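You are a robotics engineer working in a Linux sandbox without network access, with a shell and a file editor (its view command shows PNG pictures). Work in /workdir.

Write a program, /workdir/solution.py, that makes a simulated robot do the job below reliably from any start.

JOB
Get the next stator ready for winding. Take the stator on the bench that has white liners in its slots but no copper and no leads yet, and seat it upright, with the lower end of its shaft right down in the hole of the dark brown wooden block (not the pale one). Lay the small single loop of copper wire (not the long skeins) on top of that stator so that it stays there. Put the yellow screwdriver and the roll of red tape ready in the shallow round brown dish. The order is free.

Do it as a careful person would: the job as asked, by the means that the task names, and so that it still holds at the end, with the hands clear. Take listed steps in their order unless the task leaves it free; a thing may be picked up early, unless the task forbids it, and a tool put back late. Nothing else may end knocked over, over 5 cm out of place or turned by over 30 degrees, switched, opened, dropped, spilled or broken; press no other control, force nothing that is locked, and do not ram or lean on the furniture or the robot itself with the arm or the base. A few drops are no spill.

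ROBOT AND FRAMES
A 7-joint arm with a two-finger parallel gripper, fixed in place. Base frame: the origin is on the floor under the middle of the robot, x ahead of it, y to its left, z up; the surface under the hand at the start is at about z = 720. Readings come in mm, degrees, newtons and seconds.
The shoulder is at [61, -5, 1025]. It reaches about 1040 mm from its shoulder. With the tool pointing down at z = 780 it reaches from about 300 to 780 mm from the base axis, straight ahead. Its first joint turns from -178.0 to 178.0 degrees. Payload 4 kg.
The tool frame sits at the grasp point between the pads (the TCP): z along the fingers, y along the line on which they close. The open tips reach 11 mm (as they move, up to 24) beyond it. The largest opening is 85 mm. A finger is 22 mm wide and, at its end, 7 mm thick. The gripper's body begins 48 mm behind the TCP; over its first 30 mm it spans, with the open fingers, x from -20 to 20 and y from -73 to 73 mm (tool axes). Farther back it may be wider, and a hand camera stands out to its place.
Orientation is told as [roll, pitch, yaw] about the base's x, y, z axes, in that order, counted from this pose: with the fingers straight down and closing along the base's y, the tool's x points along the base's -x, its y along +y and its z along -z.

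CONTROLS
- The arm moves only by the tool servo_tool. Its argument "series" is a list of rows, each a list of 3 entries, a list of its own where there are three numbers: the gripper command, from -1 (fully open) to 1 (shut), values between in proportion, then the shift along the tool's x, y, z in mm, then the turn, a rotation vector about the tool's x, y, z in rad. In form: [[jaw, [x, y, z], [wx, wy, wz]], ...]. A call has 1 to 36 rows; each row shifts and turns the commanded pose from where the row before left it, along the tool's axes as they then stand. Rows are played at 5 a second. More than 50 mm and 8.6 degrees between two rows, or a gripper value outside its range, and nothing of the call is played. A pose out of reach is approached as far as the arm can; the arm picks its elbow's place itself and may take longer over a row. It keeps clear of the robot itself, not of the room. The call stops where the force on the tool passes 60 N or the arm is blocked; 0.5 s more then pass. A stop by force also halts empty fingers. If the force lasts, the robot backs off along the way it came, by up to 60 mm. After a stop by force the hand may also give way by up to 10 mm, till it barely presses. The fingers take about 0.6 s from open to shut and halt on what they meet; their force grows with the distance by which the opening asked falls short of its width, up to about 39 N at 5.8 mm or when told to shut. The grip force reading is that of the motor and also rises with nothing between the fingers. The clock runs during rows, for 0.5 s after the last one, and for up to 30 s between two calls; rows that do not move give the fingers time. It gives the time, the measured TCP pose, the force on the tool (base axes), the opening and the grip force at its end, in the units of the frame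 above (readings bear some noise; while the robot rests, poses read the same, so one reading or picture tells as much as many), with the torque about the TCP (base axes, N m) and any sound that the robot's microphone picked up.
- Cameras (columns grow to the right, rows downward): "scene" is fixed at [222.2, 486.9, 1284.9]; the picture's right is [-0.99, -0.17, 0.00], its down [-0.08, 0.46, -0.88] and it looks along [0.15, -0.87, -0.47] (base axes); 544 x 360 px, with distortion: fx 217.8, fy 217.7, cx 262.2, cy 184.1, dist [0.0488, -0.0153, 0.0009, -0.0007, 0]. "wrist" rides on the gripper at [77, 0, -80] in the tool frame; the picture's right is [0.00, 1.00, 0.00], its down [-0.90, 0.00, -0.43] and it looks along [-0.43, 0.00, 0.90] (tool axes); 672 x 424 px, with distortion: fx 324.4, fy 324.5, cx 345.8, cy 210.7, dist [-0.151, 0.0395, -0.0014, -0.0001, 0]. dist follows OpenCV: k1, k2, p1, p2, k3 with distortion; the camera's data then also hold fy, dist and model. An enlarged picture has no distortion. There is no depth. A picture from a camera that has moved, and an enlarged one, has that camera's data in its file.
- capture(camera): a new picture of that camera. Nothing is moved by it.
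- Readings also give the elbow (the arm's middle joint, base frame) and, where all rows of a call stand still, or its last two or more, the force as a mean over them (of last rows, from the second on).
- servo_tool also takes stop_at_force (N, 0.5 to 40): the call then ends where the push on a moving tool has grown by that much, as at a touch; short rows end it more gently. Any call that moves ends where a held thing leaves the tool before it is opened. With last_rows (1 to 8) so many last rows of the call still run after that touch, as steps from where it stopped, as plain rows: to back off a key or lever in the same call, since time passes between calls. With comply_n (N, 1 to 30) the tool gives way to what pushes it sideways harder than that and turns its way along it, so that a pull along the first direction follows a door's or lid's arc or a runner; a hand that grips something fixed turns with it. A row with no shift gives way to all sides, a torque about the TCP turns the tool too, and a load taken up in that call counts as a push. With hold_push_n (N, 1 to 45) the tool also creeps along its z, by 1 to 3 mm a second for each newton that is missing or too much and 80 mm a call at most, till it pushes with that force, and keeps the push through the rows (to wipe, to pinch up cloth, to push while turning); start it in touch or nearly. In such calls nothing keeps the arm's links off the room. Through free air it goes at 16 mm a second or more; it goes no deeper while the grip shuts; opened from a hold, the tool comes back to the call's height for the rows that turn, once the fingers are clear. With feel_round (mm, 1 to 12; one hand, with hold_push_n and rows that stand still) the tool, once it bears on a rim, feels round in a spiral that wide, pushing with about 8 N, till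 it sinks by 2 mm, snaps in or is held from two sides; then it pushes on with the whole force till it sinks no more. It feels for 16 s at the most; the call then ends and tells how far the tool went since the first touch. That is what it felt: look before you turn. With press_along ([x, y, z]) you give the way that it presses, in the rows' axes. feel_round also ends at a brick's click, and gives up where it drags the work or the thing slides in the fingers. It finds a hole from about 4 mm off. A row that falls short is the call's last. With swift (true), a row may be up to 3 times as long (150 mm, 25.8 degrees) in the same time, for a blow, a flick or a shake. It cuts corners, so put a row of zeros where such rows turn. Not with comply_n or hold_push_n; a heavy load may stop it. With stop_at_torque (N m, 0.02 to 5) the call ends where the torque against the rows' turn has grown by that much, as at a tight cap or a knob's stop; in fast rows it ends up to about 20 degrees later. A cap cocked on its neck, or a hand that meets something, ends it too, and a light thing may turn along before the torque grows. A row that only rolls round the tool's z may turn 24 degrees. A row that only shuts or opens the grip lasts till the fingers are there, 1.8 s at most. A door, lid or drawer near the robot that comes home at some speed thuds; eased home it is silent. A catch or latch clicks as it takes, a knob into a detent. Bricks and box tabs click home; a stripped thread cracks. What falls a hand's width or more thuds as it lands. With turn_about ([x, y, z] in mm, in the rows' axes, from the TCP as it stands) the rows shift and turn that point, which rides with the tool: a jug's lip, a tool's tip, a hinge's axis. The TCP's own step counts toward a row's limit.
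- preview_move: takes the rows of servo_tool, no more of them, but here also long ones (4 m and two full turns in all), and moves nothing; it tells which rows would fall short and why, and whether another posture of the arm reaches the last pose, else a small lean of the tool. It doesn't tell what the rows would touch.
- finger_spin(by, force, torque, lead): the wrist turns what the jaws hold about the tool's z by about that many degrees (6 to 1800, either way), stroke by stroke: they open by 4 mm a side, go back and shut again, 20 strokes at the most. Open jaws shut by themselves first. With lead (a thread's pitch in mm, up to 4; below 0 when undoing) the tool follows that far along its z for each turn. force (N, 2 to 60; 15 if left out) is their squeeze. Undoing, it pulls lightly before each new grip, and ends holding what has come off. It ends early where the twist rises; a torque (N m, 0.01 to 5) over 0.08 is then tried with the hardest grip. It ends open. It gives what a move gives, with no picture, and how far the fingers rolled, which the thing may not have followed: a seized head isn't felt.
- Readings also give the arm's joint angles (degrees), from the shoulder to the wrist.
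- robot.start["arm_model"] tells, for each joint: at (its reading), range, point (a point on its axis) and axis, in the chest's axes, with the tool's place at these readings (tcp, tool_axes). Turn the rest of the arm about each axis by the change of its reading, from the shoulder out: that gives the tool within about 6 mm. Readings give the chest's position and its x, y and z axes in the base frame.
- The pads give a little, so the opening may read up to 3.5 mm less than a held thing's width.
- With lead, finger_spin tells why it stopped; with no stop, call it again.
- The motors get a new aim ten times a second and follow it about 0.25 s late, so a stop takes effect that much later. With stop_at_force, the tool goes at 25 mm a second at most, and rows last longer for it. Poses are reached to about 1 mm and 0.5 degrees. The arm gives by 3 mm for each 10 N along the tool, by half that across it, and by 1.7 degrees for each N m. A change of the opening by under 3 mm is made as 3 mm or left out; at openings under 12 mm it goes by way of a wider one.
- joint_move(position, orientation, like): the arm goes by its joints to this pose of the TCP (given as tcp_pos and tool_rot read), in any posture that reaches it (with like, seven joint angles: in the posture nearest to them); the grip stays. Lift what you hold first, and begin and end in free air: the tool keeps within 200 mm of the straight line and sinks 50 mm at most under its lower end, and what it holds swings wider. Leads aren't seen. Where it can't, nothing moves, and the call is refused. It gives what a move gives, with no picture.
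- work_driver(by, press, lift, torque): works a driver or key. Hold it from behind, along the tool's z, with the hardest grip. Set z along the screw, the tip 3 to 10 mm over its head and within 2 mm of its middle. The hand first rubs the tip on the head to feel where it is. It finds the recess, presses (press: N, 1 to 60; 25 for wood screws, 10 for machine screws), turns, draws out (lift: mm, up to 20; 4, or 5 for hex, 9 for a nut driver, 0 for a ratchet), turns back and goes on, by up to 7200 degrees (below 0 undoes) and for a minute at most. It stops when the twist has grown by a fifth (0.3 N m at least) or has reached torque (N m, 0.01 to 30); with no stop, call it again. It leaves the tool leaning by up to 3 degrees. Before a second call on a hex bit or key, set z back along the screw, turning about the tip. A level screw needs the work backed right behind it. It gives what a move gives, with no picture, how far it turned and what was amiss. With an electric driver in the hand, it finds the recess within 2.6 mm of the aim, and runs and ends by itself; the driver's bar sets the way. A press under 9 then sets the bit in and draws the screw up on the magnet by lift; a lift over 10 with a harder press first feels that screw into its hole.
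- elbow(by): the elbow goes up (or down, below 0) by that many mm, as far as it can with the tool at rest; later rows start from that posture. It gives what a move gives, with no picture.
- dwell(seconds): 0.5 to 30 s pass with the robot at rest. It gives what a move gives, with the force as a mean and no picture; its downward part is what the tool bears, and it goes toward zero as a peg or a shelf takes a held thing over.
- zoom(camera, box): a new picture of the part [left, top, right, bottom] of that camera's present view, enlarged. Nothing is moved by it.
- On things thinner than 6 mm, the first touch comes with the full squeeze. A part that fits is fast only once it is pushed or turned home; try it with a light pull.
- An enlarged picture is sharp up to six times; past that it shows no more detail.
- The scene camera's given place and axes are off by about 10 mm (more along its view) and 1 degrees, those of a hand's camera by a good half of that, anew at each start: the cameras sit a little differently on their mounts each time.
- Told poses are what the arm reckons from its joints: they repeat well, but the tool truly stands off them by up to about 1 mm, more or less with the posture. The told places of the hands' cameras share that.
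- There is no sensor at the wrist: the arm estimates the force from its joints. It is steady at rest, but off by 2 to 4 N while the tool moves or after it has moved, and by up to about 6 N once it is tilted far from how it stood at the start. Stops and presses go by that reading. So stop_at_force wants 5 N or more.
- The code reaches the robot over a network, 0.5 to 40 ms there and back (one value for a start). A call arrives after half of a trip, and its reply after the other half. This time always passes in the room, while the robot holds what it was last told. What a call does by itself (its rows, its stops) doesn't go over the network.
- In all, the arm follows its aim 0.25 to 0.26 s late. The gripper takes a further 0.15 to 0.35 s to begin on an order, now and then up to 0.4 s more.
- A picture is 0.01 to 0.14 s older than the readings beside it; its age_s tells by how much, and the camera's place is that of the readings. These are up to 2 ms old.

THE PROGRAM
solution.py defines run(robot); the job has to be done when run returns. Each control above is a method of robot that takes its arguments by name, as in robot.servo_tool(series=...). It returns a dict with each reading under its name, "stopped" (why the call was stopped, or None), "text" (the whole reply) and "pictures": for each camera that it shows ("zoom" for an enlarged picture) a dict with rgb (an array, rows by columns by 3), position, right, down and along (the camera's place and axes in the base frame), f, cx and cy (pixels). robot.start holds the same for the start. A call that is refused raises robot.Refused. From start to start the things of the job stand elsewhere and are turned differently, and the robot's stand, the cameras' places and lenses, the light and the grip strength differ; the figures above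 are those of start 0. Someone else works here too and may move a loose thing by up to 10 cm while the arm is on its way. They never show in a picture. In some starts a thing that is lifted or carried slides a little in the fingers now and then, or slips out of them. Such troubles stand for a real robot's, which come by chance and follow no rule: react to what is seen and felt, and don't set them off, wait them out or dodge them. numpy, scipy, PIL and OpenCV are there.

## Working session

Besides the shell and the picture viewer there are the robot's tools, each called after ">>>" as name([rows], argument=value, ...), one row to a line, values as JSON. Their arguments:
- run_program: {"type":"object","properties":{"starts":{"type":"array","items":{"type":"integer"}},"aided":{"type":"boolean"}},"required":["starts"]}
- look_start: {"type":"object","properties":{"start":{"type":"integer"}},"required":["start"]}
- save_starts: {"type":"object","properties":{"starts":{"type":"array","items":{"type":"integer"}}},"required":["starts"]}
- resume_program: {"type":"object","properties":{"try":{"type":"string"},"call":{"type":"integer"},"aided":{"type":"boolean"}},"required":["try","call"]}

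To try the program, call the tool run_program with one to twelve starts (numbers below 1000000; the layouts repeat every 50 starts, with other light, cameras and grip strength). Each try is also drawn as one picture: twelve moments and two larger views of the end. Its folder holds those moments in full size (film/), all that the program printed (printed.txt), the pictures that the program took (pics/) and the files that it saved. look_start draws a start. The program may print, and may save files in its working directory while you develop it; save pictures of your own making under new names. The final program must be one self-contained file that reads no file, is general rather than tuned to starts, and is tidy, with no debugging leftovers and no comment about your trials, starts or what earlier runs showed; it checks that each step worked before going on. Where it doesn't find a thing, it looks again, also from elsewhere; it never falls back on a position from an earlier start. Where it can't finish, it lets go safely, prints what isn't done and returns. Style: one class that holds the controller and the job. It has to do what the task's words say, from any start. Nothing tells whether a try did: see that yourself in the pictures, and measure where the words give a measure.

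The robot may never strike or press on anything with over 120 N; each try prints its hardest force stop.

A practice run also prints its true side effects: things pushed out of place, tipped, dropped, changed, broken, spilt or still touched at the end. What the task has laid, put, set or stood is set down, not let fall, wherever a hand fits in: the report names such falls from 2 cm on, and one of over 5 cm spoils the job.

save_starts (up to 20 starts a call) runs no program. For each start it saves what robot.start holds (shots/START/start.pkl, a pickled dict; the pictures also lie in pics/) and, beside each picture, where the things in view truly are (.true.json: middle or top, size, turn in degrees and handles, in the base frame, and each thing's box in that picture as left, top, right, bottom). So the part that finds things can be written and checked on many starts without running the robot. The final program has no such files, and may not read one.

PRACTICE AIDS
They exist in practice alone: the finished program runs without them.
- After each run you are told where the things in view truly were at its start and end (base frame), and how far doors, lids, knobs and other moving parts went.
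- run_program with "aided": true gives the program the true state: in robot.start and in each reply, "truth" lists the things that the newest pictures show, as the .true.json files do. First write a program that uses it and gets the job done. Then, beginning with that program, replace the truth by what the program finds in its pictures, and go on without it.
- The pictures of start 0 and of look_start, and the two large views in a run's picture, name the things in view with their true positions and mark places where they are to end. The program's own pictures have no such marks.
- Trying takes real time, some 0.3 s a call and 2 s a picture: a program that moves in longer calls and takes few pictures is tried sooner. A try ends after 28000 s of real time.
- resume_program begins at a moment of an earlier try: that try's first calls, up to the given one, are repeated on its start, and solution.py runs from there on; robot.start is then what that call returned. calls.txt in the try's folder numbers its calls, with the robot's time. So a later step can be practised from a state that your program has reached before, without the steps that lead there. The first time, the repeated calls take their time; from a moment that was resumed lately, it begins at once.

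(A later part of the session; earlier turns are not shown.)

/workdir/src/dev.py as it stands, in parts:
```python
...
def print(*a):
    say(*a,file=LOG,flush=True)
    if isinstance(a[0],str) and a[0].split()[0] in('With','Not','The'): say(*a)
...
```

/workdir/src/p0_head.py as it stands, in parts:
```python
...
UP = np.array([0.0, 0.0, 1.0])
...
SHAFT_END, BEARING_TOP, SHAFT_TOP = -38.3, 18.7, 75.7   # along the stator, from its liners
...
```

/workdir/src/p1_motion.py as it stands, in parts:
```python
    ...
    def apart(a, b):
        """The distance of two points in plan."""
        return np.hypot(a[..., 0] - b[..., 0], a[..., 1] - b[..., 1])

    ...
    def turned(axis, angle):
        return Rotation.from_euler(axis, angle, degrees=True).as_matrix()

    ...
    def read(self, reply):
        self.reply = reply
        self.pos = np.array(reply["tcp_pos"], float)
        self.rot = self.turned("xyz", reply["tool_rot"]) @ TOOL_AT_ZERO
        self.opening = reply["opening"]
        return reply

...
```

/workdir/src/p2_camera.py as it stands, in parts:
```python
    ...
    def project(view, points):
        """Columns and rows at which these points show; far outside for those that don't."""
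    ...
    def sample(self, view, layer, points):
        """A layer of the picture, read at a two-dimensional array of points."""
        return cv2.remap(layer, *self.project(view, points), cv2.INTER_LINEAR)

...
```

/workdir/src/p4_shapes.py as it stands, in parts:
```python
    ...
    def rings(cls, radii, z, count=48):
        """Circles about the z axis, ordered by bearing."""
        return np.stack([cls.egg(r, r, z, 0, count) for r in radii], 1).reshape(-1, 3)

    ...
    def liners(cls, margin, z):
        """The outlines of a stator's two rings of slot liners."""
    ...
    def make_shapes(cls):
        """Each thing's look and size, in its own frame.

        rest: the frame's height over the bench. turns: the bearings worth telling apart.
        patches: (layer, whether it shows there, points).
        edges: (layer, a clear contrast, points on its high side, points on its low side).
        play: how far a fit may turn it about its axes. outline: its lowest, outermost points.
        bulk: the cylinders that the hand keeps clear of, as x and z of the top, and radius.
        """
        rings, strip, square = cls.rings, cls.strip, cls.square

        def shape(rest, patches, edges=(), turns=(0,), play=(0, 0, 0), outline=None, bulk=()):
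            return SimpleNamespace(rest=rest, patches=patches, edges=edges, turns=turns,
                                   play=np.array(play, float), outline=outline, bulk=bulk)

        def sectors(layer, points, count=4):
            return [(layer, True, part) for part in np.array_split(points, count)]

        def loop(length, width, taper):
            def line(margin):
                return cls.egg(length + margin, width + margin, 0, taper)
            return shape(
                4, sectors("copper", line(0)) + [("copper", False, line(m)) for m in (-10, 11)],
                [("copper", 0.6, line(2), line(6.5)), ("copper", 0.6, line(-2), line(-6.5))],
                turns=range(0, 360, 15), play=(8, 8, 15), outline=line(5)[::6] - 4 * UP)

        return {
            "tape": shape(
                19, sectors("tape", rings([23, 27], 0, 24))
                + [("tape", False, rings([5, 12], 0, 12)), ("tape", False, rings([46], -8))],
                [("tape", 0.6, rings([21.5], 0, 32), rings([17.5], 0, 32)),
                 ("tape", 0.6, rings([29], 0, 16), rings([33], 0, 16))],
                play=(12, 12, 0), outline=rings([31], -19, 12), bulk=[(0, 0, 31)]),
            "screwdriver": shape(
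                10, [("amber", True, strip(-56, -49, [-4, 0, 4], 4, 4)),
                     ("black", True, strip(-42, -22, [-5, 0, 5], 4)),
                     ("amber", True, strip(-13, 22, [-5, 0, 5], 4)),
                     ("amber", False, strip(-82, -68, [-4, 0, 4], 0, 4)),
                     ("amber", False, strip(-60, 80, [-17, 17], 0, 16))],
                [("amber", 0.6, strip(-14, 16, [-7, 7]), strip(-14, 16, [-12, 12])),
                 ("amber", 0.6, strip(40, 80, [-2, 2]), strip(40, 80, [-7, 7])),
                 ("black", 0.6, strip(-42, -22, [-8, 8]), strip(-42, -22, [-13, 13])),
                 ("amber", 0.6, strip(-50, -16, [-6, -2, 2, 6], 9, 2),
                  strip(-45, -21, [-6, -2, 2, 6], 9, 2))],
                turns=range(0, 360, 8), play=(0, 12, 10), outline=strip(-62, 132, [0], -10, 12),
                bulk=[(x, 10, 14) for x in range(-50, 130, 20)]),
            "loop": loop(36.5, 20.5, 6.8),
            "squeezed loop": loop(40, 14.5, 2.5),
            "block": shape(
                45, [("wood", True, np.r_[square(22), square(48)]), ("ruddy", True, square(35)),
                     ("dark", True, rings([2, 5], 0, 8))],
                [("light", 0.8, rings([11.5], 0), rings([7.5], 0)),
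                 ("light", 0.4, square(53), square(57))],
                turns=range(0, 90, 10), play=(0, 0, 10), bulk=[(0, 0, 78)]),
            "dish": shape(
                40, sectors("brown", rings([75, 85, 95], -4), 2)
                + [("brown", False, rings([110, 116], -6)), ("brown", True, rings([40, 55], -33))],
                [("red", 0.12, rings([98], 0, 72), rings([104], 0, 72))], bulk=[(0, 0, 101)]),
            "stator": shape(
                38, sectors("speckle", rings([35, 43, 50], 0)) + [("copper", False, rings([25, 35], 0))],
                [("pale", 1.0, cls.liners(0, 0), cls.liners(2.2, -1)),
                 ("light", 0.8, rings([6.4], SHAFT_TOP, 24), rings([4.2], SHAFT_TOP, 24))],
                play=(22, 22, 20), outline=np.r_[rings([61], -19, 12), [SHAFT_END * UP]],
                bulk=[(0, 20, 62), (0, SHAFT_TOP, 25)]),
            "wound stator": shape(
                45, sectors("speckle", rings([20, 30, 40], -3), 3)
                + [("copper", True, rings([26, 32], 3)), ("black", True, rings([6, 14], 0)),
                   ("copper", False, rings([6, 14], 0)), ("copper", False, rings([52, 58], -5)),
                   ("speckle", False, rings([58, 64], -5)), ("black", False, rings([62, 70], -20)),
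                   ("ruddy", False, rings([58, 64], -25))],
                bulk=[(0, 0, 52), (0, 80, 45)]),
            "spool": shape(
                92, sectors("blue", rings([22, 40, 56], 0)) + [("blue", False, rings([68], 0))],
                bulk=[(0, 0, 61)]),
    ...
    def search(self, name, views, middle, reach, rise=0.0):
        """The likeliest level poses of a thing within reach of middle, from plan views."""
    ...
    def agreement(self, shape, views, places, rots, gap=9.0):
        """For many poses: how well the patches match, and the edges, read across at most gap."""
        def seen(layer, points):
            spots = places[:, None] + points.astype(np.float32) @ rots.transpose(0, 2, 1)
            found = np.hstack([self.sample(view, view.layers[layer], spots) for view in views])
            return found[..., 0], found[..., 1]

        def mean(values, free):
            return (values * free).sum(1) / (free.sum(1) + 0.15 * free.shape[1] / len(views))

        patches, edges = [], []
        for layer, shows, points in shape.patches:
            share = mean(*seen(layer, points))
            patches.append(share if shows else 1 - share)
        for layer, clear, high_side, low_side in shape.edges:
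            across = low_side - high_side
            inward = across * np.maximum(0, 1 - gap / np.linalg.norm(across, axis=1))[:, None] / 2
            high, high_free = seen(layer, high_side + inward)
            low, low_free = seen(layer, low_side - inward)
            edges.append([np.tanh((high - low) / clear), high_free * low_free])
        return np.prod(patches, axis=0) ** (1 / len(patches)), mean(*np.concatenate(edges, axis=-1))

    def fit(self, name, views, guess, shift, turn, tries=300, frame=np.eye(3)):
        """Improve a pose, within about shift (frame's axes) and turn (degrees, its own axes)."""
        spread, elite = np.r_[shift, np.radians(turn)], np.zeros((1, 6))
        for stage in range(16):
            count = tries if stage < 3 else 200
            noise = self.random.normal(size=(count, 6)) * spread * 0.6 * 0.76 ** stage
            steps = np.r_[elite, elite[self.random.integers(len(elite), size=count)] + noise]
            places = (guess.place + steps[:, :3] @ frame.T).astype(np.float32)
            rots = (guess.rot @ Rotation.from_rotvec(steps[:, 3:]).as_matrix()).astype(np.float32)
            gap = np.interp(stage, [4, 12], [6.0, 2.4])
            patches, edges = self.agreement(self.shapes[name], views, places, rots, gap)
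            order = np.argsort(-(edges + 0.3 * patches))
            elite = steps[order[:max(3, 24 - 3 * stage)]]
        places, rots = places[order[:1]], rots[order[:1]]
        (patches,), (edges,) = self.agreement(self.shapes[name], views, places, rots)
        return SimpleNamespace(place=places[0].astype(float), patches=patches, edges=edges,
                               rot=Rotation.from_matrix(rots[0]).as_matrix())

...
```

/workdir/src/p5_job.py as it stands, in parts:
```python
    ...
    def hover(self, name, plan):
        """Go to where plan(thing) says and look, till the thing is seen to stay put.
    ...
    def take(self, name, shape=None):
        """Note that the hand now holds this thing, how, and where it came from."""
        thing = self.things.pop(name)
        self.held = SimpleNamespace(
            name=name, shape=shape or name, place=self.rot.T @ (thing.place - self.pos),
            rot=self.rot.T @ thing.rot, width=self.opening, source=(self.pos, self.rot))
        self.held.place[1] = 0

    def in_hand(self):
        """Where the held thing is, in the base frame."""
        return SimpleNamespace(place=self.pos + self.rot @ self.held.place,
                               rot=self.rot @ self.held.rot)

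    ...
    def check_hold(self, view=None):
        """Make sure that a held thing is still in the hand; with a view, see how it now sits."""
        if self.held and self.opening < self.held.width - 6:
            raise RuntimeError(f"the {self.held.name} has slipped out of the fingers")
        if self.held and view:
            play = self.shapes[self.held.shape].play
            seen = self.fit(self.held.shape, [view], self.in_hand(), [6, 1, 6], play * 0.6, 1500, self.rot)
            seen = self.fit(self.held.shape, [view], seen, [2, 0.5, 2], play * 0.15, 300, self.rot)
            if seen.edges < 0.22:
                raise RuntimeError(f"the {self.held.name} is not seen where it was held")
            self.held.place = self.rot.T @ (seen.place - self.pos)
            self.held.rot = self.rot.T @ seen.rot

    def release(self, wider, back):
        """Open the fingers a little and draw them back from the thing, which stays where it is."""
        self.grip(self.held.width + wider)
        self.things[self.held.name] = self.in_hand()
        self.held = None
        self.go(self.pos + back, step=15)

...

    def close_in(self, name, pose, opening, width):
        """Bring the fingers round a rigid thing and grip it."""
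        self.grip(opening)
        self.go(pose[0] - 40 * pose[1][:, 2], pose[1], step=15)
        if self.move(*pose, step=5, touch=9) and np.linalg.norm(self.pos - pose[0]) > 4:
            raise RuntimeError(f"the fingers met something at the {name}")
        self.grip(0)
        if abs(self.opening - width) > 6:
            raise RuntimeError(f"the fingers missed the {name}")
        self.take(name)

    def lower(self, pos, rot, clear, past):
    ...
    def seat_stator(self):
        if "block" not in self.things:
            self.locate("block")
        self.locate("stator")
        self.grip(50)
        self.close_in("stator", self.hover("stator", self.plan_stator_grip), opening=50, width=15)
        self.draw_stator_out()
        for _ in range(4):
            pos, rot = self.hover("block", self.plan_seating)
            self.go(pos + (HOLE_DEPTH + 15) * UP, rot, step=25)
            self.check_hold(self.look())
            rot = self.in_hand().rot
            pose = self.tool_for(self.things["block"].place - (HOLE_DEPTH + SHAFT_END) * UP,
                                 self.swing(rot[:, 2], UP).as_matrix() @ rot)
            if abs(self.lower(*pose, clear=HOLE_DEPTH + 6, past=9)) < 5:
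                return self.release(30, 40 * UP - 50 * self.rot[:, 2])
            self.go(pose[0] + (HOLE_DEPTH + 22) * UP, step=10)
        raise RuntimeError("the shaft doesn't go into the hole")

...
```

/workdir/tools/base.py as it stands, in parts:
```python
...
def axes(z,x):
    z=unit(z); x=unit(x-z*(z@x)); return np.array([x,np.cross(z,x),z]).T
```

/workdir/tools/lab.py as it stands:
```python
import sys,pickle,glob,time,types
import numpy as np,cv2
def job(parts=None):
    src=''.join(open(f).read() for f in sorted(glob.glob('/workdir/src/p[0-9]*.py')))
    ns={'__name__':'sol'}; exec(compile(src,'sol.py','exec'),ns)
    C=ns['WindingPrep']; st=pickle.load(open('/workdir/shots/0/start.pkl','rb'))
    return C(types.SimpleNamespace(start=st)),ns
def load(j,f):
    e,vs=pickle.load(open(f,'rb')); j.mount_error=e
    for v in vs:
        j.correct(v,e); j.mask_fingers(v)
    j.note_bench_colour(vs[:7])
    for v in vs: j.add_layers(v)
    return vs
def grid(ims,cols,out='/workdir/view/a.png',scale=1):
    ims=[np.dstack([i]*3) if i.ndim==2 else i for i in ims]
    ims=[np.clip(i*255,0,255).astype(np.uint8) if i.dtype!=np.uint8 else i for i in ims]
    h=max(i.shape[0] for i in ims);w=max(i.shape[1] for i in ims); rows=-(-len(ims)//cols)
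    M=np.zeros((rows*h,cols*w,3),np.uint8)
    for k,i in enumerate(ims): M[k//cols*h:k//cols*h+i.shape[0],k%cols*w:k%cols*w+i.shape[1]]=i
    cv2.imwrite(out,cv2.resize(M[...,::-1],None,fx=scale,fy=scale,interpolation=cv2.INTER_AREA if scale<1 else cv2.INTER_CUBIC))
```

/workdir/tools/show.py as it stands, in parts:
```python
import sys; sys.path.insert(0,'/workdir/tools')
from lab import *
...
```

View /workdir/view/a.png

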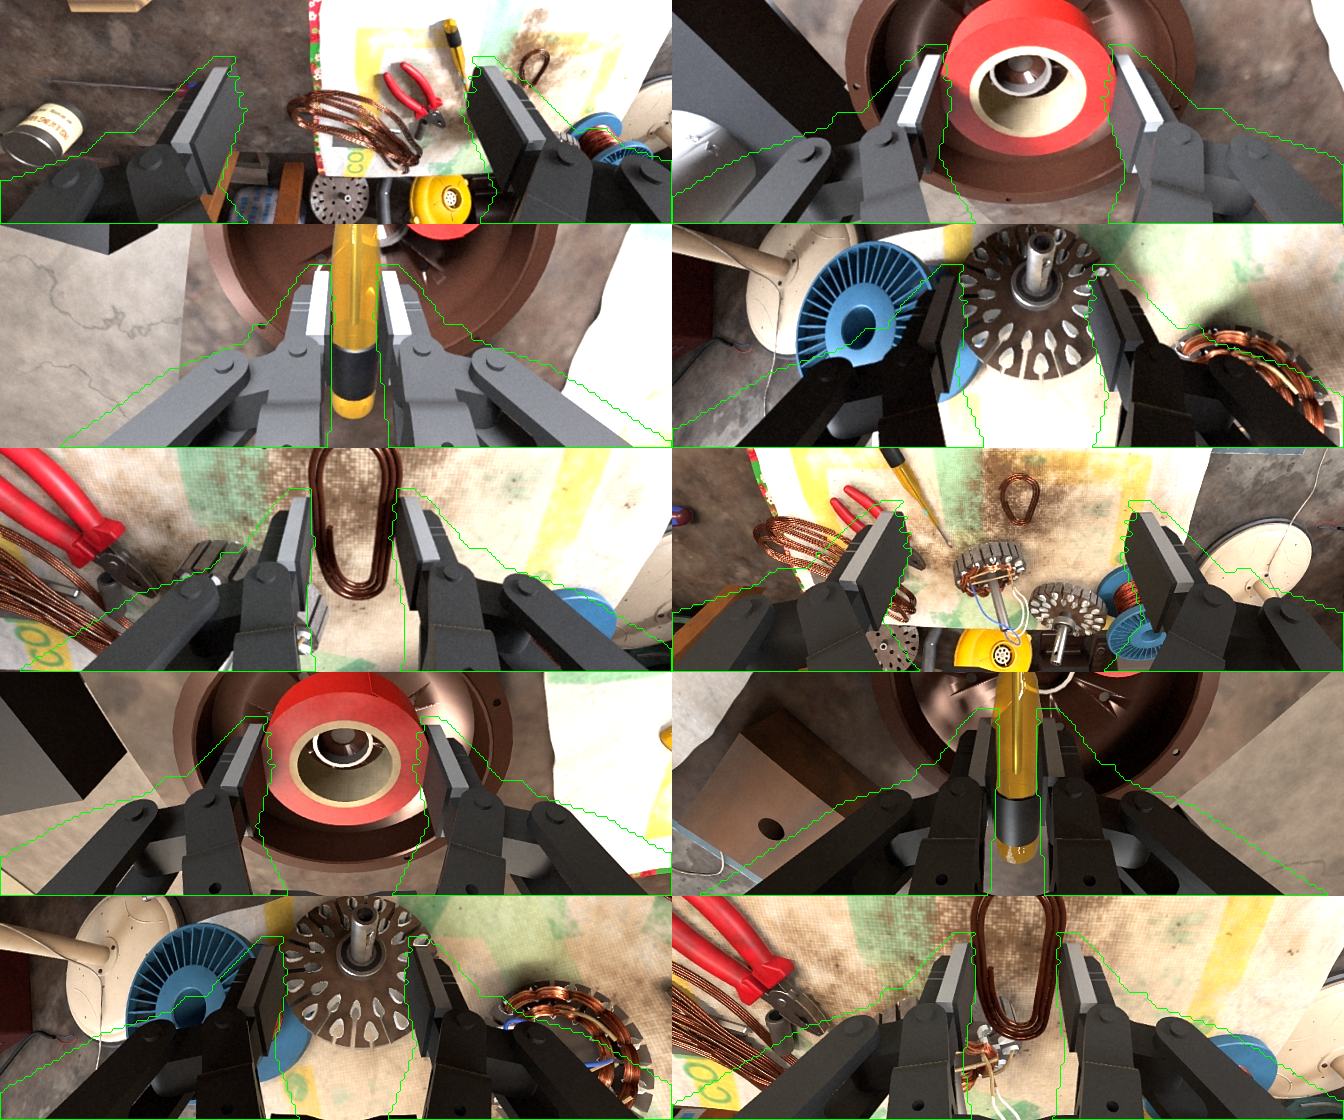

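```bash
cd /workdir; python3 - <<'E'
import sys; sys.path.insert(0,'/workdir/tools'); from sub import *
f='/workdir/src/p4_shapes.py'
s=open(f).read()
a=s.index('    def fit(self')
s=s[:a]+'''    def fit(self, name, views, guess, limits, tries, about=None):
        """Improve a pose by a random search that narrows step by step.

        The limits are those of three shifts along and three turns about the axes of the pose
        about (its own, if there is none), and of a spin about its own z axis.
        """
        about, limits, elite = about or guess, np.array(limits, float), np.zeros((1, 7))
        for stage in range(16):
            count = tries if stage < 4 else 200
            noise = self.random.normal(size=(count, 7)) * limits * 0.45 * 0.74 ** stage
            steps = np.r_[elite, elite[self.random.integers(len(elite), size=count)] + noise]
            steps = np.clip(steps, -limits, limits)
            turns = Rotation.from_rotvec(steps[:, 3:6] @ about.rot.T, degrees=True).as_matrix()
            places = about.place + steps[:, :3] @ about.rot.T + turns @ (guess.place - about.place)
            rots = turns @ guess.rot @ self.turned("z", steps[:, 6:])
            gap = np.interp(stage, [4, 12], [6.0, 2.4])
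            patches, edges = self.agreement(self.shapes[name], views, places, rots, gap)
            order = np.argsort(-(edges + 0.3 * patches))
            elite = steps[order[:max(3, 24 - 3 * stage)]]
        places, rots = places[order[:1]], rots[order[:1]]
        (patches,), (edges,) = self.agreement(self.shapes[name], views, places, rots)
        return SimpleNamespace(place=places[0], rot=rots[0], patches=patches, edges=edges)

    def find(self, name, views, middle, reach, rise=0.0):
        """The pose of a thing that lies within reach of middle, so high over the bench, or None."""
        shape = self.shapes[name]
        free = rise > 0 or name == "stator"
        limits = np.r_[12, 12, free * np.r_[5, shape.tilt, 0], shape.spin]
        found = [self.fit(name, views, guess, limits, 3000 if name == "stator" else 400)
                 for guess in self.search(name, views, middle, reach, rise)]
        found = [self.fit(name, views, thing, limits / 4, 300) for thing in found]
        enough = 0.33 if len(views) == 1 else 0.26
        found = [thing for thing in found if thing.edges > enough and thing.patches > 0.5]
        return max(found, key=lambda thing: thing.edges + thing.patches, default=None)
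'''
s=s.replace('''            spots = places[:, None] + points.astype(np.float32) @ rots.transpose(0, 2, 1)
            found = np.hstack([self.sample(view, view.layers[layer], spots) for view in views])
            return found[..., 0], found[..., 1]
''','''            spots = places[:, None] + points @ rots.transpose(0, 2, 1)
            found = np.hstack([self.sample(view, view.layers[layer], spots) for view in views])
            if self.held:
                before_fingers = (spots - views[0].pos) @ views[0].rot[:, 0] > 12
                found[..., 1][before_fingers & (self.apart(spots, views[0].pos) < 50)] = 1
            return found[..., 0], found[..., 1]
''')
s=s.replace('''        play: how far a fit may turn it about its axes. outline: its lowest, outermost points.
''','''        tilt, spin: how far a fit may turn it about its x and y axes, and about its z axis.
        outline: its lowest, outermost points.
''')
s=s.replace('''turns=(0,), play=(0, 0, 0), outline=None, bulk=()):''','''turns=(0,), tilt=(0, 0), spin=0, outline=None, bulk=()):''')
s=s.replace('''play=np.array(play, float), outline''','''tilt=tilt, spin=spin, outline''')
s=s.replace('play=(8, 8, 15)','tilt=(12, 12), spin=20').replace('play=(12, 12, 0)','tilt=(20, 20)').replace('play=(0, 12, 10)','tilt=(0, 20), spin=12').replace('play=(0, 0, 10)','spin=12').replace('play=(22, 22, 20)','tilt=(28, 28), spin=14')
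open(f,'w').write(s)
cut('p5_job.py','        if self.held and view:\n','    def release(','''        if self.held and view:
            held, tool = self.held, SimpleNamespace(place=self.pos + 8 * self.rot[:, 2], rot=self.rot)
            seen = SimpleNamespace(place=self.pos + self.rot @ held.taken[0], rot=self.rot @ held.taken[1])
            limits = np.array([16, 1.5, 16, 2, 35, 2, 14 if held.name == "stator" else 2])
            seen = self.fit(held.shape, [view], seen, limits, 4000, tool)
            seen = self.fit(held.shape, [view], seen, limits / 5, 300, tool)
            if seen.edges < 0.22:
                raise RuntimeError(f"the {held.name} is not seen where it was held")
            held.place, held.rot = self.rot.T @ (seen.place - self.pos), self.rot.T @ seen.rot

''')
sub('p5_job.py','''        self.held.place[1] = 0
''','''        self.held.place[1] = 0
        self.held.taken = self.held.place, self.held.rot
''')
E
sed -n '/def check_hold/,/def recover/p' src/p5_job.py
cat > /tmp/h2.py <<'E'
import sys; sys.path.insert(0,'tools')
from lab import *
from scipy.spatial.transform import Rotation as R
np.set_printoptions(precision=1,suppress=True,linewidth=170)
j,ns=job(); ims=[]
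TN={'tape':'insulating tape','screwdriver':'taped screwdriver','loop':'small copper coil','stator':'lined stator'}
fit=j.fit
def f(*a,**k): j.last=fit(*a,**k); return j.last
j.fit=f
name=sys.argv[1]
for r in sorted(glob.glob('runs/01[34]*')):
    vs=load(j,r+'/views.pkl'); first=None
    for k,v in enumerate(vs):
        if not v.held: first=None; continue
        if v.held.name!=name: continue
        first=first or (v.held.place,v.held.rot)
        if v.label=='find_while_carrying': continue
        out='%s %d'%(r[5:],k); t=v.truth[TN[name]]; t0=time.time()
        for rep in range(3):
            j.pos,j.rot,j.opening=v.pos,v.rot,v.opening; j.held=types.SimpleNamespace(**vars(v.held)); j.held.taken=first
            try: j.check_hold(v)
            except RuntimeError: pass
            h=j.last; off={'stator':[0,0,18.7],'tape':[0,0,-9.5],'screwdriver':[34.5,0,0],'loop':[0,0,0]}[name]
            d=np.degrees(R.from_matrix(j.held.rot@first[1].T).as_rotvec())
            out+=' | %s tilt %.1f/%s e%.2f'%(h.place+h.rot@off-t['centre'],np.degrees(np.arccos(h.rot[2,2])),t.get('tilt'),h.edges)
        print(out,'%.1fs'%((time.time()-t0)/3))
E
python3 /tmp/h2.py stator | sed 's/  */ /g'
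```

```text
    def check_hold(self, view=None):
        """Make sure that a held thing is still in the hand; with a view, see how it now sits."""
        if self.held and self.opening < self.held.width - 6:
            raise RuntimeError(f"the {self.held.name} has slipped out of the fingers")
        if self.held and view:
            held, tool = self.held, SimpleNamespace(place=self.pos + 8 * self.rot[:, 2], rot=self.rot)
            seen = SimpleNamespace(place=self.pos + self.rot @ held.taken[0], rot=self.rot @ held.taken[1])
            limits = np.array([16, 1.5, 16, 2, 35, 2, 14 if held.name == "stator" else 2])
            seen = self.fit(held.shape, [view], seen, limits, 4000, tool)
            seen = self.fit(held.shape, [view], seen, limits / 5, 300, tool)
            if seen.edges < 0.22:
                raise RuntimeError(f"the {held.name} is not seen where it was held")
            held.place, held.rot = self.rot.T @ (seen.place - self.pos), self.rot.T @ seen.rot

    def release(self, wider, back):
        """Open the fingers a little and draw them back from the thing, which stays where it is."""
        self.grip(self.held.width + wider)
        self.things[self.held.name] = self.in_hand()
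        self.held = None
        self.go(self.pos + back, step=15)

    def recover(self):
013_start1 19 | [-0. 0. 0.1] tilt 7.2/7 e0.56 | [0. 0. 0.2] tilt 7.2/7 e0.56 | [-0.1 0.1 0. ] tilt 7.2/7 e0.55 1.1s
013_start1 20 | [-0.6 0.1 -1.3] tilt 6.3/6 e0.44 | [-1. -0.2 -0.2] tilt 6.5/6 e0.43 | [-1. 2.3 5.3] tilt 2.4/6 e0.36 1.1s
014_start0 18 | [0.3 0.1 0.4] tilt 1.3/1 e0.49 | [ 1.3 1.3 -3.7] tilt 1.9/1 e0.41 | [ 2.1 3.2 -7.8] tilt 2.8/1 e0.38 1.0s
014_start0 19 | [-2.3 -9.9 -8.6] tilt 13.5/1 e0.42 | [ -2.1 -10.2 -7.9] tilt 13.5/1 e0.42 | [-2.5 -1.4 -8.9] tilt 5.1/1 e0.33 1.0s
014_start2 15 | [ 0.4 -0.1 0.6] tilt 0.3/0 e0.42 | [ 0.6 -0.1 0.7] tilt 0.4/0 e0.42 | [ 0.2 -0.1 1.5] tilt 0.6/0 e0.38 1.0s
014_start2 16 | [ 0.5 -0.5 0.3] tilt 19.2/19 e0.42 | [ 0.6 -0.7 0.5] tilt 19.5/19 e0.44 | [ 0.8 -0.7 0.5] tilt 19.9/19 e0.41 1.0s
014_start3 15 | [ 0.5 -12.5 -4.4] tilt 12.9/2 e0.41 | [ 1.3 -12.7 -4.6] tilt 13.2/2 e0.42 | [ 0.4 -18.2 -1.5] tilt 18.5/2 e0.42 1.0s
014_start3 16 | [ 1.3 -0.3 0.5] tilt 27.2/27 e0.51 | [ 1.3 -0.6 0.8] tilt 27.1/27 e0.51 | [ 1.2 -0.5 0.7] tilt 27.1/27 e0.51 1.0s
014_start3 17 | [ 0.9 0.9 -4.5] tilt 18.5/22 e0.34 | [ -4.7 -13.7 1.8] tilt 21.5/22 e0.34 | [ -5.2 -20.1 4.3] tilt 22.0/22 e0.34 1.0s
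014_start3 24 | [1.6 0.4 1.2] tilt 10.2/10 e0.51 | [1.5 0.4 1. ] tilt 10.2/10 e0.51 | [1.6 0.4 1.1] tilt 10.1/10 e0.51 0.9s
014_start3 25 | [1. 0.1 1.3] tilt 2.3/1 e0.38 | [1.6 0.7 1.1] tilt 1.1/1 e0.37 | [ -2.9 -27. 2.2] tilt 30.0/1 e0.36 0.9s
014_start4 15 | [-1.3 0.6 1.1] tilt 3.8/4 e0.46 | [-1.3 0.6 1. ] tilt 3.8/4 e0.46 | [-1.6 -1.1 -0.6] tilt 8.2/4 e0.40 0.9s
014_start4 16 | [-0.9 0.1 0.3] tilt 0.5/1 e0.42 | [-1. -1.4 -0.3] tilt 3.2/1 e0.38 | [-0.8 -1.5 -0.5] tilt 3.7/1 e0.38 0.9s
014_start5 15 | [-0.5 2.1 -4.5] tilt 3.0/2 e0.39 | [ -1.2 -22.5 0.6] tilt 22.7/2 e0.41 | [ -2.1 -22.3 -0.2] tilt 22.8/2 e0.41 1.0s
014_start5 16 | [ -1.5 -15.3 -1.6] tilt 16.1/1 e0.40 | [-0.4 -4.6 -6.8] tilt 5.9/1 e0.35 | [ -1.8 -15.2 -1.7] tilt 16.1/1 e0.40 1.0s
014_start6 15 | [ -0.3 -20.5 0.2] tilt 22.3/1 e0.42 | [ 0.7 -20.4 2.5] tilt 21.2/1 e0.43 | [ 0.1 -13.5 -7.4] tilt 16.7/1 e0.41 1.0s
014_start6 16 | [-0.3 -0.4 0.4] tilt 33.1/33 e0.51 | [-0.3 -0.4 0.4] tilt 33.1/33 e0.51 | [-0.3 -0.3 0.3] tilt 33.2/33 e0.51 0.9s
014_start6 17 | [ 1.5 6.3 -4.3] tilt 21.7/22 e0.35 | [ 1.7 6.4 -4.7] tilt 21.6/22 e0.35 | [ -6.5 -21.3 5.2] tilt 17.9/22 e0.38 0.9s
014_start6 24 | [ 1.8 -20.9 1.5] tilt 21.4/1 e0.43 | [ 2. -14.8 -7.1] tilt 17.4/1 e0.43 | [ 0.5 -21.1 1.6] tilt 21.5/1 e0.43 1.0s
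014_start6 25 | [ 0.1 0.6 -0.1] tilt 31.2/31 e0.52 | [ 0.1 0.6 -0.2] tilt 31.2/31 e0.51 | [ 0.1 0.6 -0.2] tilt 31.2/31 e0.51 0.9s
014_start6 26 | [-0.1 0.2 0.6] tilt 21.7/21 e0.46 | [-0.7 4.2 -3.6] tilt 22.4/21 e0.40 | [-0.4 2. -1.3] tilt 22.0/21 e0.42 0.8s
014_start6 33 | [ 0. -0.4 -8. ] tilt 0.4/3 e0.40 | [ 0. -22.5 -1. ] tilt 22.0/3 e0.43 | [ 0.4 -22.6 -0.2] tilt 21.9/3 e0.43 0.9s
014_start6 34 | [0.3 0.3 0.1] tilt 26.4/26 e0.53 | [0.2 0.4 0.1] tilt 26.4/26 e0.53 | [0.1 0.4 0.1] tilt 26.4/26 e0.52 0.9s
```

```bash
cd /workdir; cat > /tmp/h3.py <<'E'
import sys; sys.path.insert(0,'tools')
from lab import *
j,ns=job(); ims=[]
for r,k in (('014_start6',16),('014_start6',15)):
    vs=load(j,'runs/%s/views.pkl'%r); v=vs[k]; first=(vs[15].held.place,vs[15].held.rot)
    j.pos,j.rot,j.opening=v.pos,v.rot,v.opening; j.held=types.SimpleNamespace(**vars(v.held)); j.held.taken=first
    if k==16: j.check_hold(v); true=j.held.place,j.held.rot; print(true[0],first[0])
    place,rot=v.pos+v.rot@true[0],v.rot@true[1]
    for im in (v.rgb.copy(),np.dstack([np.clip(v.layers['pale'][...,0]*80+128,0,255).astype(np.uint8)]*3)):
        S=3; im=cv2.resize(im,None,fx=S,fy=S,interpolation=cv2.INTER_CUBIC)
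        P=[(e[2],(255,0,0)) for e in j.shapes['stator'].edges]+[(e[3],(0,0,255)) for e in j.shapes['stator'].edges]+[(j.rings([60],-2,120),(0,255,0)),(j.rings([17.5],0,40),(0,255,0)),(j.rings([17.5],18.7,40),(255,255,0))]
        for p,col in P:
            c,w=j.project(v,place+p@rot.T)
            for a,b in zip(c,w): cv2.circle(im,(int((a+.5)*S),int((b+.5)*S)),2,col,-1)
        ims.append(im[620:,700:1480])
grid(ims,2)
E
python3 /tmp/h3.py
```

```text
[-40.3065474   -0.52438081  29.87292404] [-40.81283486   0.          28.43639248]
```

View /workdir/view/a.png

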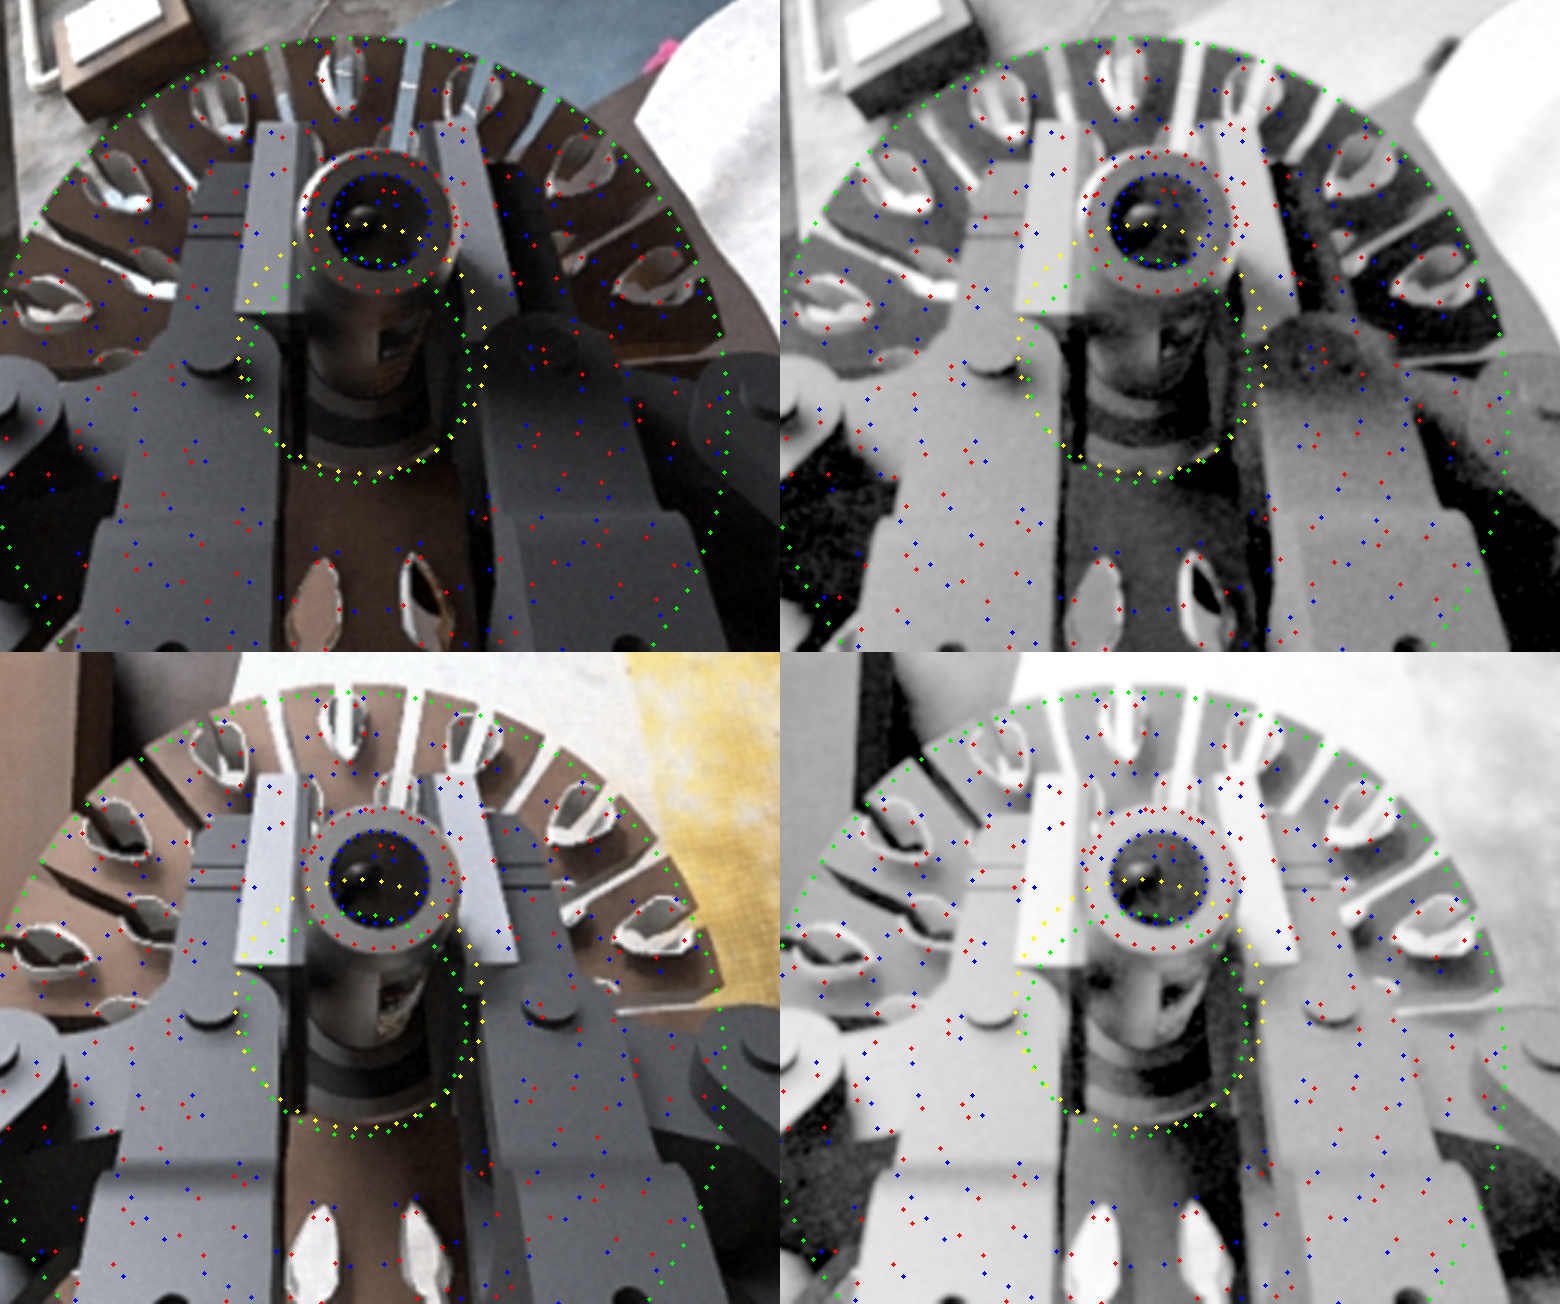

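```bash
cd /workdir; python3 - <<'E'
import sys; sys.path.insert(0,'/workdir/tools'); from sub import *
cut('p4_shapes.py','            "stator": shape(','            "wound stator": shape(','''            "stator": shape(
                38, sectors("speckle", rings([35, 43, 50], 0)) + [("copper", False, rings([25, 35], 0))],
                stator_edges, tilt=(28, 28), spin=14, bulk=[(0, 20, 62), (0, SHAFT_TOP, 25)]),
            "gripped stator": shape(
                38, [("black", True, rings([3], SHAFT_TOP, 8))],
                stator_edges + [("pale", None, rings([59], -2, 112), rings([61.4], -2, 112))],
                spin=14, outline=np.r_[rings([61], -19, 12), [SHAFT_END * UP]]),
''')
sub('p4_shapes.py','''        return {
            "tape"''','''        stator_edges = [("pale", 1.0, cls.liners(0, 0), cls.liners(2.2, -1)),
                        ("light", 0.8, rings([5.7], SHAFT_TOP, 24), rings([3.3], SHAFT_TOP, 24))]
        return {
            "tape"''','''            edges.append([np.tanh((high - low) / clear), high_free * low_free])
''','''            contrast = (high - low) / clear if clear else np.abs(high - low)
            edges.append([np.tanh(contrast), high_free * low_free])
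''','''        edges: (layer, a clear contrast, points on its high side, points on its low side).
''','''        edges: (layer, a clear contrast or None for any, points on its high side and on its low one).
''')
sub('p5_job.py','''14 if held.name == "stator" else 2])''','''self.shapes[held.shape].spin])''',
'''    def close_in(self, name, pose, opening, width):''','''    def close_in(self, name, pose, opening, width, shape=None):''','''        self.take(name)
''','''        self.take(name, shape)
''','''        self.close_in("stator", self.hover("stator", self.plan_stator_grip), opening=50, width=15)
''','''        pose = self.hover("stator", self.plan_stator_grip)
        self.close_in("stator", pose, opening=50, width=15, shape="gripped stator")
''')
E
sed -i "s/j.held.taken=first/j.held.taken=first; j.held.shape={'stator':'gripped stator'}.get(name,j.held.shape)/" /tmp/h2.py; python3 /tmp/h2.py stator | sed 's/  */ /g'
```

```text
013_start1 19 | [ 0. -0. 1.4] tilt 6.6/7 e0.54 | [-0.1 -0. 1.5] tilt 6.7/7 e0.54 | [0. 0. 1.4] tilt 6.6/7 e0.54 0.9s
013_start1 20 | [ -7.3 -32.5 13.1] tilt 27.8/6 e0.34 | [ -6.4 -32.6 12.5] tilt 27.9/6 e0.33 | [ -6. -28.3 7.6] tilt 23.5/6 e0.33 1.0s
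014_start0 18 | [ 0.1 -0.8 2.4] tilt 1.5/1 e0.48 | [ 0.2 -0.8 2.2] tilt 1.4/1 e0.48 | [ 0. -0.8 2.4] tilt 1.4/1 e0.48 0.9s
014_start0 19 | [ -4.9 -25.7 11.8] tilt 25.9/1 e0.33 | [ -4.2 -26. 12.5] tilt 25.8/1 e0.33 | [ -3.5 -12.3 -1.2] tilt 14.2/1 e0.32 1.0s
014_start2 15 | [ 0.5 -0.6 2.4] tilt 0.6/0 e0.47 | [ 0.6 -0.6 2.4] tilt 0.6/0 e0.47 | [ 0.3 -0.5 3.2] tilt 0.3/0 e0.46 0.9s
014_start2 16 | [ 0.9 -1.2 1.7] tilt 19.4/19 e0.40 | [ -3.8 -22.6 8.2] tilt 17.1/19 e0.31 | [ -3.4 -22.4 8.3] tilt 16.9/19 e0.31 0.9s
014_start3 15 | [1.6 0.3 2. ] tilt 2.2/2 e0.47 | [1.4 0.3 1.9] tilt 2.4/2 e0.47 | [1.4 0.3 1.9] tilt 2.3/2 e0.47 1.0s
014_start3 16 | [ 1.3 -1.3 2. ] tilt 26.7/27 e0.51 | [ 1.2 -1.3 1.9] tilt 26.7/27 e0.52 | [ 1.2 -1.2 2. ] tilt 26.6/27 e0.52 1.0s
014_start3 17 | [ 1.7 -1.4 2.4] tilt 21.5/22 e0.37 | [ 1.7 -1.4 2.4] tilt 21.6/22 e0.37 | [ 1.3 -1.2 2.4] tilt 21.3/22 e0.37 0.9s
014_start3 24 | [1.5 0.2 1.8] tilt 10.2/10 e0.49 | [ -0.9 -29.8 3.6] tilt 21.0/10 e0.32 | [1.5 0.2 1.8] tilt 10.2/10 e0.49 1.0s
014_start3 25 | [ -0.6 -21.8 -0.1] tilt 24.0/1 e0.32 | [ -0.7 -21.8 0.1] tilt 24.1/1 e0.32 | [ -1.5 -21.7 0.1] tilt 24.1/1 e0.32 1.0s
014_start4 15 | [-1.2 0.4 2.4] tilt 3.7/4 e0.46 | [-1.4 0.3 2.3] tilt 3.8/4 e0.47 | [-1.3 0.4 2.4] tilt 3.7/4 e0.47 1.0s
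014_start4 16 | [ -2.5 -28.7 10.5] tilt 30.9/1 e0.29 | [ -3. -28.7 11. ] tilt 30.8/1 e0.29 | [ -2.3 -28.7 10.4] tilt 30.8/1 e0.29 0.9s
014_start5 15 | [-0.3 -0. 2.3] tilt 2.3/2 e0.48 | [-0.1 0.1 2.5] tilt 2.1/2 e0.48 | [-0.3 -0. 2.2] tilt 2.4/2 e0.48 1.1s
014_start5 16 | [ -1. -17.7 8.9] tilt 16.5/1 e0.31 | [ -2.3 -17.5 8.4] tilt 16.4/1 e0.31 | [ -2.3 -16.5 3.8] tilt 16.0/1 e0.32 1.0s
014_start6 15 | [-0.1 0.2 1.8] tilt 1.5/1 e0.44 | [-0.7 -0.3 3.6] tilt 1.3/1 e0.41 | [-0.1 0.2 2. ] tilt 1.5/1 e0.43 1.0s
014_start6 16 | [-0.5 -0.9 1.2] tilt 32.4/33 e0.50 | [-0.1 -1. 1.3] tilt 32.6/33 e0.49 | [-0.3 -0.9 1.3] tilt 32.4/33 e0.50 0.9s
014_start6 17 | [-0.1 -1.4 1.4] tilt 22.1/22 e0.36 | [-0.2 -1.4 1.5] tilt 21.9/22 e0.36 | [-0.1 -1.3 1.3] tilt 22.1/22 e0.36 1.0s
014_start6 24 | [-0.2 0.4 1.2] tilt 1.1/1 e0.44 | [ -0.8 -19.2 10.6] tilt 16.6/1 e0.36 | [-0.1 0.4 1.1] tilt 1.1/1 e0.44 1.0s
014_start6 25 | [ 0.1 -1. 1.6] tilt 30.6/31 e0.51 | [ 0.2 -1.1 1.7] tilt 30.6/31 e0.51 | [ 0.1 -1. 1.5] tilt 30.5/31 e0.51 1.0s
014_start6 26 | [-0.4 -0.7 1.6] tilt 21.4/21 e0.46 | [-0.1 -0.9 1.9] tilt 21.4/21 e0.46 | [-0.2 -0.8 1.8] tilt 21.3/21 e0.46 1.0s
014_start6 33 | [ 0.1 -0.1 2.2] tilt 2.7/3 e0.45 | [-0.1 -0.2 2.2] tilt 2.8/3 e0.45 | [ 0.3 -0.2 2.2] tilt 2.8/3 e0.45 0.9s
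014_start6 34 | [ 0.3 -0.3 0.9] tilt 26.2/26 e0.50 | [ 0.4 -0.3 0.9] tilt 26.3/26 e0.50 | [ 0.2 -0.2 1.1] tilt 25.7/26 e0.50 0.9s
```

```bash
cd /workdir; python3 - <<'E'
import sys; sys.path.insert(0,'/workdir/tools'); from sub import *
sub('p4_shapes.py','''rings([59], -2, 112), rings([61.4], -2, 112))''','''rings([59.6], -2, 112), rings([62], -2, 112))''',
'''            noise = self.random.normal(size=(count, 7)) * limits * 0.45 * 0.74 ** stage
''','''            sizes = 0.74 ** stage * self.random.choice([0.1, 0.7], size=(count, 7))
            noise = self.random.normal(size=(count, 7)) * sizes * limits
''')
cut('p5_job.py','        if self.held and view:\n','    def release(','''        if self.held and view:
            held, tool = self.held, SimpleNamespace(place=self.pos + 8 * self.rot[:, 2], rot=self.rot)
            limits = np.array([16, 1.5, 16, 2, 35, 2, self.shapes[held.shape].spin])
            found = [self.fit(held.shape, [view], self.in_hand(), limits * share, 3000, tool)
                     for share in ([0.3, 1, 0.3, 1, 0.3, 1, 1], 1, 1)]
            seen = self.fit(held.shape, [view], max(found, key=lambda f: f.edges), limits / 6, 300, tool)
            if seen.edges < 0.22:
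                raise RuntimeError(f"the {held.name} is not seen where it was held")
            held.place, held.rot = self.rot.T @ (seen.place - self.pos), self.rot.T @ seen.rot

''')
sub('p5_job.py','''        self.held.taken = self.held.place, self.held.rot
''','')
E
cat > /tmp/h2.py <<'E'
import sys; sys.path.insert(0,'tools')
from lab import *
from scipy.spatial.transform import Rotation as R
np.set_printoptions(precision=1,suppress=True,linewidth=170)
j,ns=job(); ims=[]
TN={'tape':'insulating tape','screwdriver':'taped screwdriver','loop':'small copper coil','stator':'lined stator'}
fit=j.fit; F=[]
def f(*a,**k): F.append(fit(*a,**k)); return F[-1]
j.fit=f
name=sys.argv[1]
for r in sorted(glob.glob('runs/'+sys.argv[2]+'*')):
    vs=load(j,r+'/views.pkl'); j.held=None
    for k,v in enumerate(vs):
        if not v.held: j.held=None; continue
        if v.held.name!=name: continue
        if not j.held: j.held=types.SimpleNamespace(**vars(v.held)); j.held.shape={'stator':'gripped stator'}.get(name,j.held.shape)
        if v.label=='find_while_carrying': continue
        out='%s %d'%(r[5:],k); t=v.truth[TN[name]]; t0=time.time(); F.clear(); p0,r0=j.held.place,j.held.rot
        j.pos,j.rot,j.opening=v.pos,v.rot,v.opening
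        try: j.check_hold(v)
        except RuntimeError: pass
        h=F[-1]; off={'stator':[0,0,18.7],'tape':[0,0,-9.5],'screwdriver':[34.5,0,0],'loop':[0,0,0]}[name]
        d=np.degrees(R.from_matrix(j.held.rot@r0.T).as_rotvec())
        out+=' | %s tilt %.1f/%s'%(h.place+h.rot@off-t['centre'],np.degrees(np.arccos(h.rot[2,2])),t.get('tilt'))+' e'+' '.join('%.2f'%x.edges for x in F)+' p%.2f moved %s %s'%(h.patches,j.held.place-p0,d)
        print(out,'%.1fs'%((time.time()-t0)))
E
python3 /tmp/h2.py stator '01[34]'| sed 's/  */ /g'
```

```text
013_start1 19 | [0.1 0. 0.7] tilt 6.7/7 e0.45 0.54 0.54 0.54 p0.87 moved [-2.9 -0. 12.4] [-4.2 6.8 3.2] 2.1s
013_start1 20 | [-0.5 -0.5 1. ] tilt 5.9/6 e0.37 0.37 0.37 0.37 p0.87 moved [-3.8 0.1 -0.9] [-0. -2.9 -0.1] 2.1s
014_start0 18 | [ 0.1 -0.7 1.5] tilt 1.4/1 e0.48 0.48 0.48 0.48 p0.87 moved [1.4 0.1 0.6] [-1.7 0.9 1.1] 1.9s
014_start0 19 | [-0.3 -0.7 1.9] tilt 0.9/1 e0.35 0.35 0.35 0.35 p0.87 moved [-0. 0.3 -0.2] [ 0.1 -0.2 -0.3] 1.9s
014_start2 15 | [ 0.5 -0.4 1. ] tilt 0.7/0 e0.36 0.46 0.46 0.47 p0.87 moved [-11.3 0.8 9.8] [-4.2 0.4 3.2] 1.5s
014_start2 16 | [ 0.7 -0.8 1. ] tilt 19.3/19 e0.40 0.40 0.40 0.40 p0.87 moved [-0.1 -0.1 -0.1] [-0. -0.8 -0.6] 1.5s
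014_start3 15 | [1.6 0.5 1.3] tilt 2.1/2 e0.46 0.46 0.46 0.46 p0.87 moved [2. 0.8 1.2] [-0.4 1.7 0.8] 2.0s
014_start3 16 | [ 1.1 -0.7 1.3] tilt 26.6/27 e0.52 0.52 0.51 0.52 p0.87 moved [-0.3 -0.1 -0.7] [-0.2 -0.4 -0.9] 2.2s
014_start3 17 | [ 1.6 -0.7 1.6] tilt 21.4/22 e0.27 0.37 0.36 0.37 p0.85 moved [-4.4 -0.2 -8.2] [ 1.3 -14.7 -0.1] 2.0s
014_start3 24 | [1.4 0.4 1.5] tilt 9.8/10 e0.49 0.49 0.49 0.49 p0.87 moved [5.3 0.5 6.1] [-6.5 9.7 5.1] 1.9s
014_start3 25 | [1.8 0.6 1.2] tilt 0.7/1 e0.38 0.38 0.38 0.38 p0.87 moved [ 0. 0.3 -0. ] [-0.2 0.3 0. ] 2.1s
014_start4 15 | [-1.5 0.4 1.5] tilt 3.8/4 e0.46 0.46 0.46 0.46 p0.87 moved [-1.6 -0.4 5.7] [ 3.4 3.9 -2.6] 2.2s
014_start4 16 | [-1.1 -0.1 0.8] tilt 0.2/1 e0.32 0.32 0.32 0.32 p0.87 moved [-3.7 -0. 3.2] [-0. 0.7 -0.1] 2.0s
014_start5 15 | [-0.1 0.3 1.6] tilt 2.0/2 e0.48 0.47 0.48 0.48 p0.87 moved [ 0.9 -0.2 1.7] [-0.4 1.6 0.5] 2.2s
014_start5 16 | [-0.1 -0.8 1.9] tilt 1.3/1 e0.34 0.34 0.34 0.34 p0.87 moved [-0.1 0.6 -0.2] [ 0. 0.2 -0.3] 2.1s
014_start6 15 | [0. 0.6 1.5] tilt 0.9/1 e0.44 0.44 0.44 0.44 p0.87 moved [ 1.6 -0.2 1.5] [-0.1 0.4 0.3] 2.2s
014_start6 16 | [-0.6 0.1 0.2] tilt 32.5/33 e0.50 0.49 0.49 0.50 p0.87 moved [-1.3 -0.5 0.2] [-0.3 -0.7 -0.6] 2.1s
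014_start6 17 | [-0.1 -0.8 0.7] tilt 21.9/22 e0.23 0.36 0.35 0.36 p0.87 moved [-4.2 0.6 -9.7] [ 2. -15. -0.4] 2.0s
014_start6 24 | [-0.1 0.4 0.7] tilt 0.9/1 e0.43 0.43 0.43 0.43 p0.87 moved [ 2.1 -0.2 2.2] [-1.5 1. 1.2] 1.9s
014_start6 25 | [-0.1 -0.3 0.7] tilt 30.5/31 e0.51 0.50 0.51 0.51 p0.87 moved [-1.3 0.1 -0.4] [-0.1 -1. -0.5] 2.1s
014_start6 26 | [-0.4 -0.1 0.7] tilt 21.4/21 e0.46 0.46 0.45 0.46 p0.87 moved [-1.1 -0.4 -1.9] [ 0.6 -3.2 -0.4] 2.2s
014_start6 33 | [0.1 0. 1.5] tilt 2.6/3 e0.44 0.44 0.44 0.44 p0.87 moved [ 2.6 -0.7 3.3] [-4. 2.4 3.1] 2.0s
014_start6 34 | [0.1 0.1 0.1] tilt 26.1/26 e0.50 0.50 0.50 0.50 p0.87 moved [-0.8 -0.1 0. ] [-0.1 0.4 -0.1] 2.1s
```

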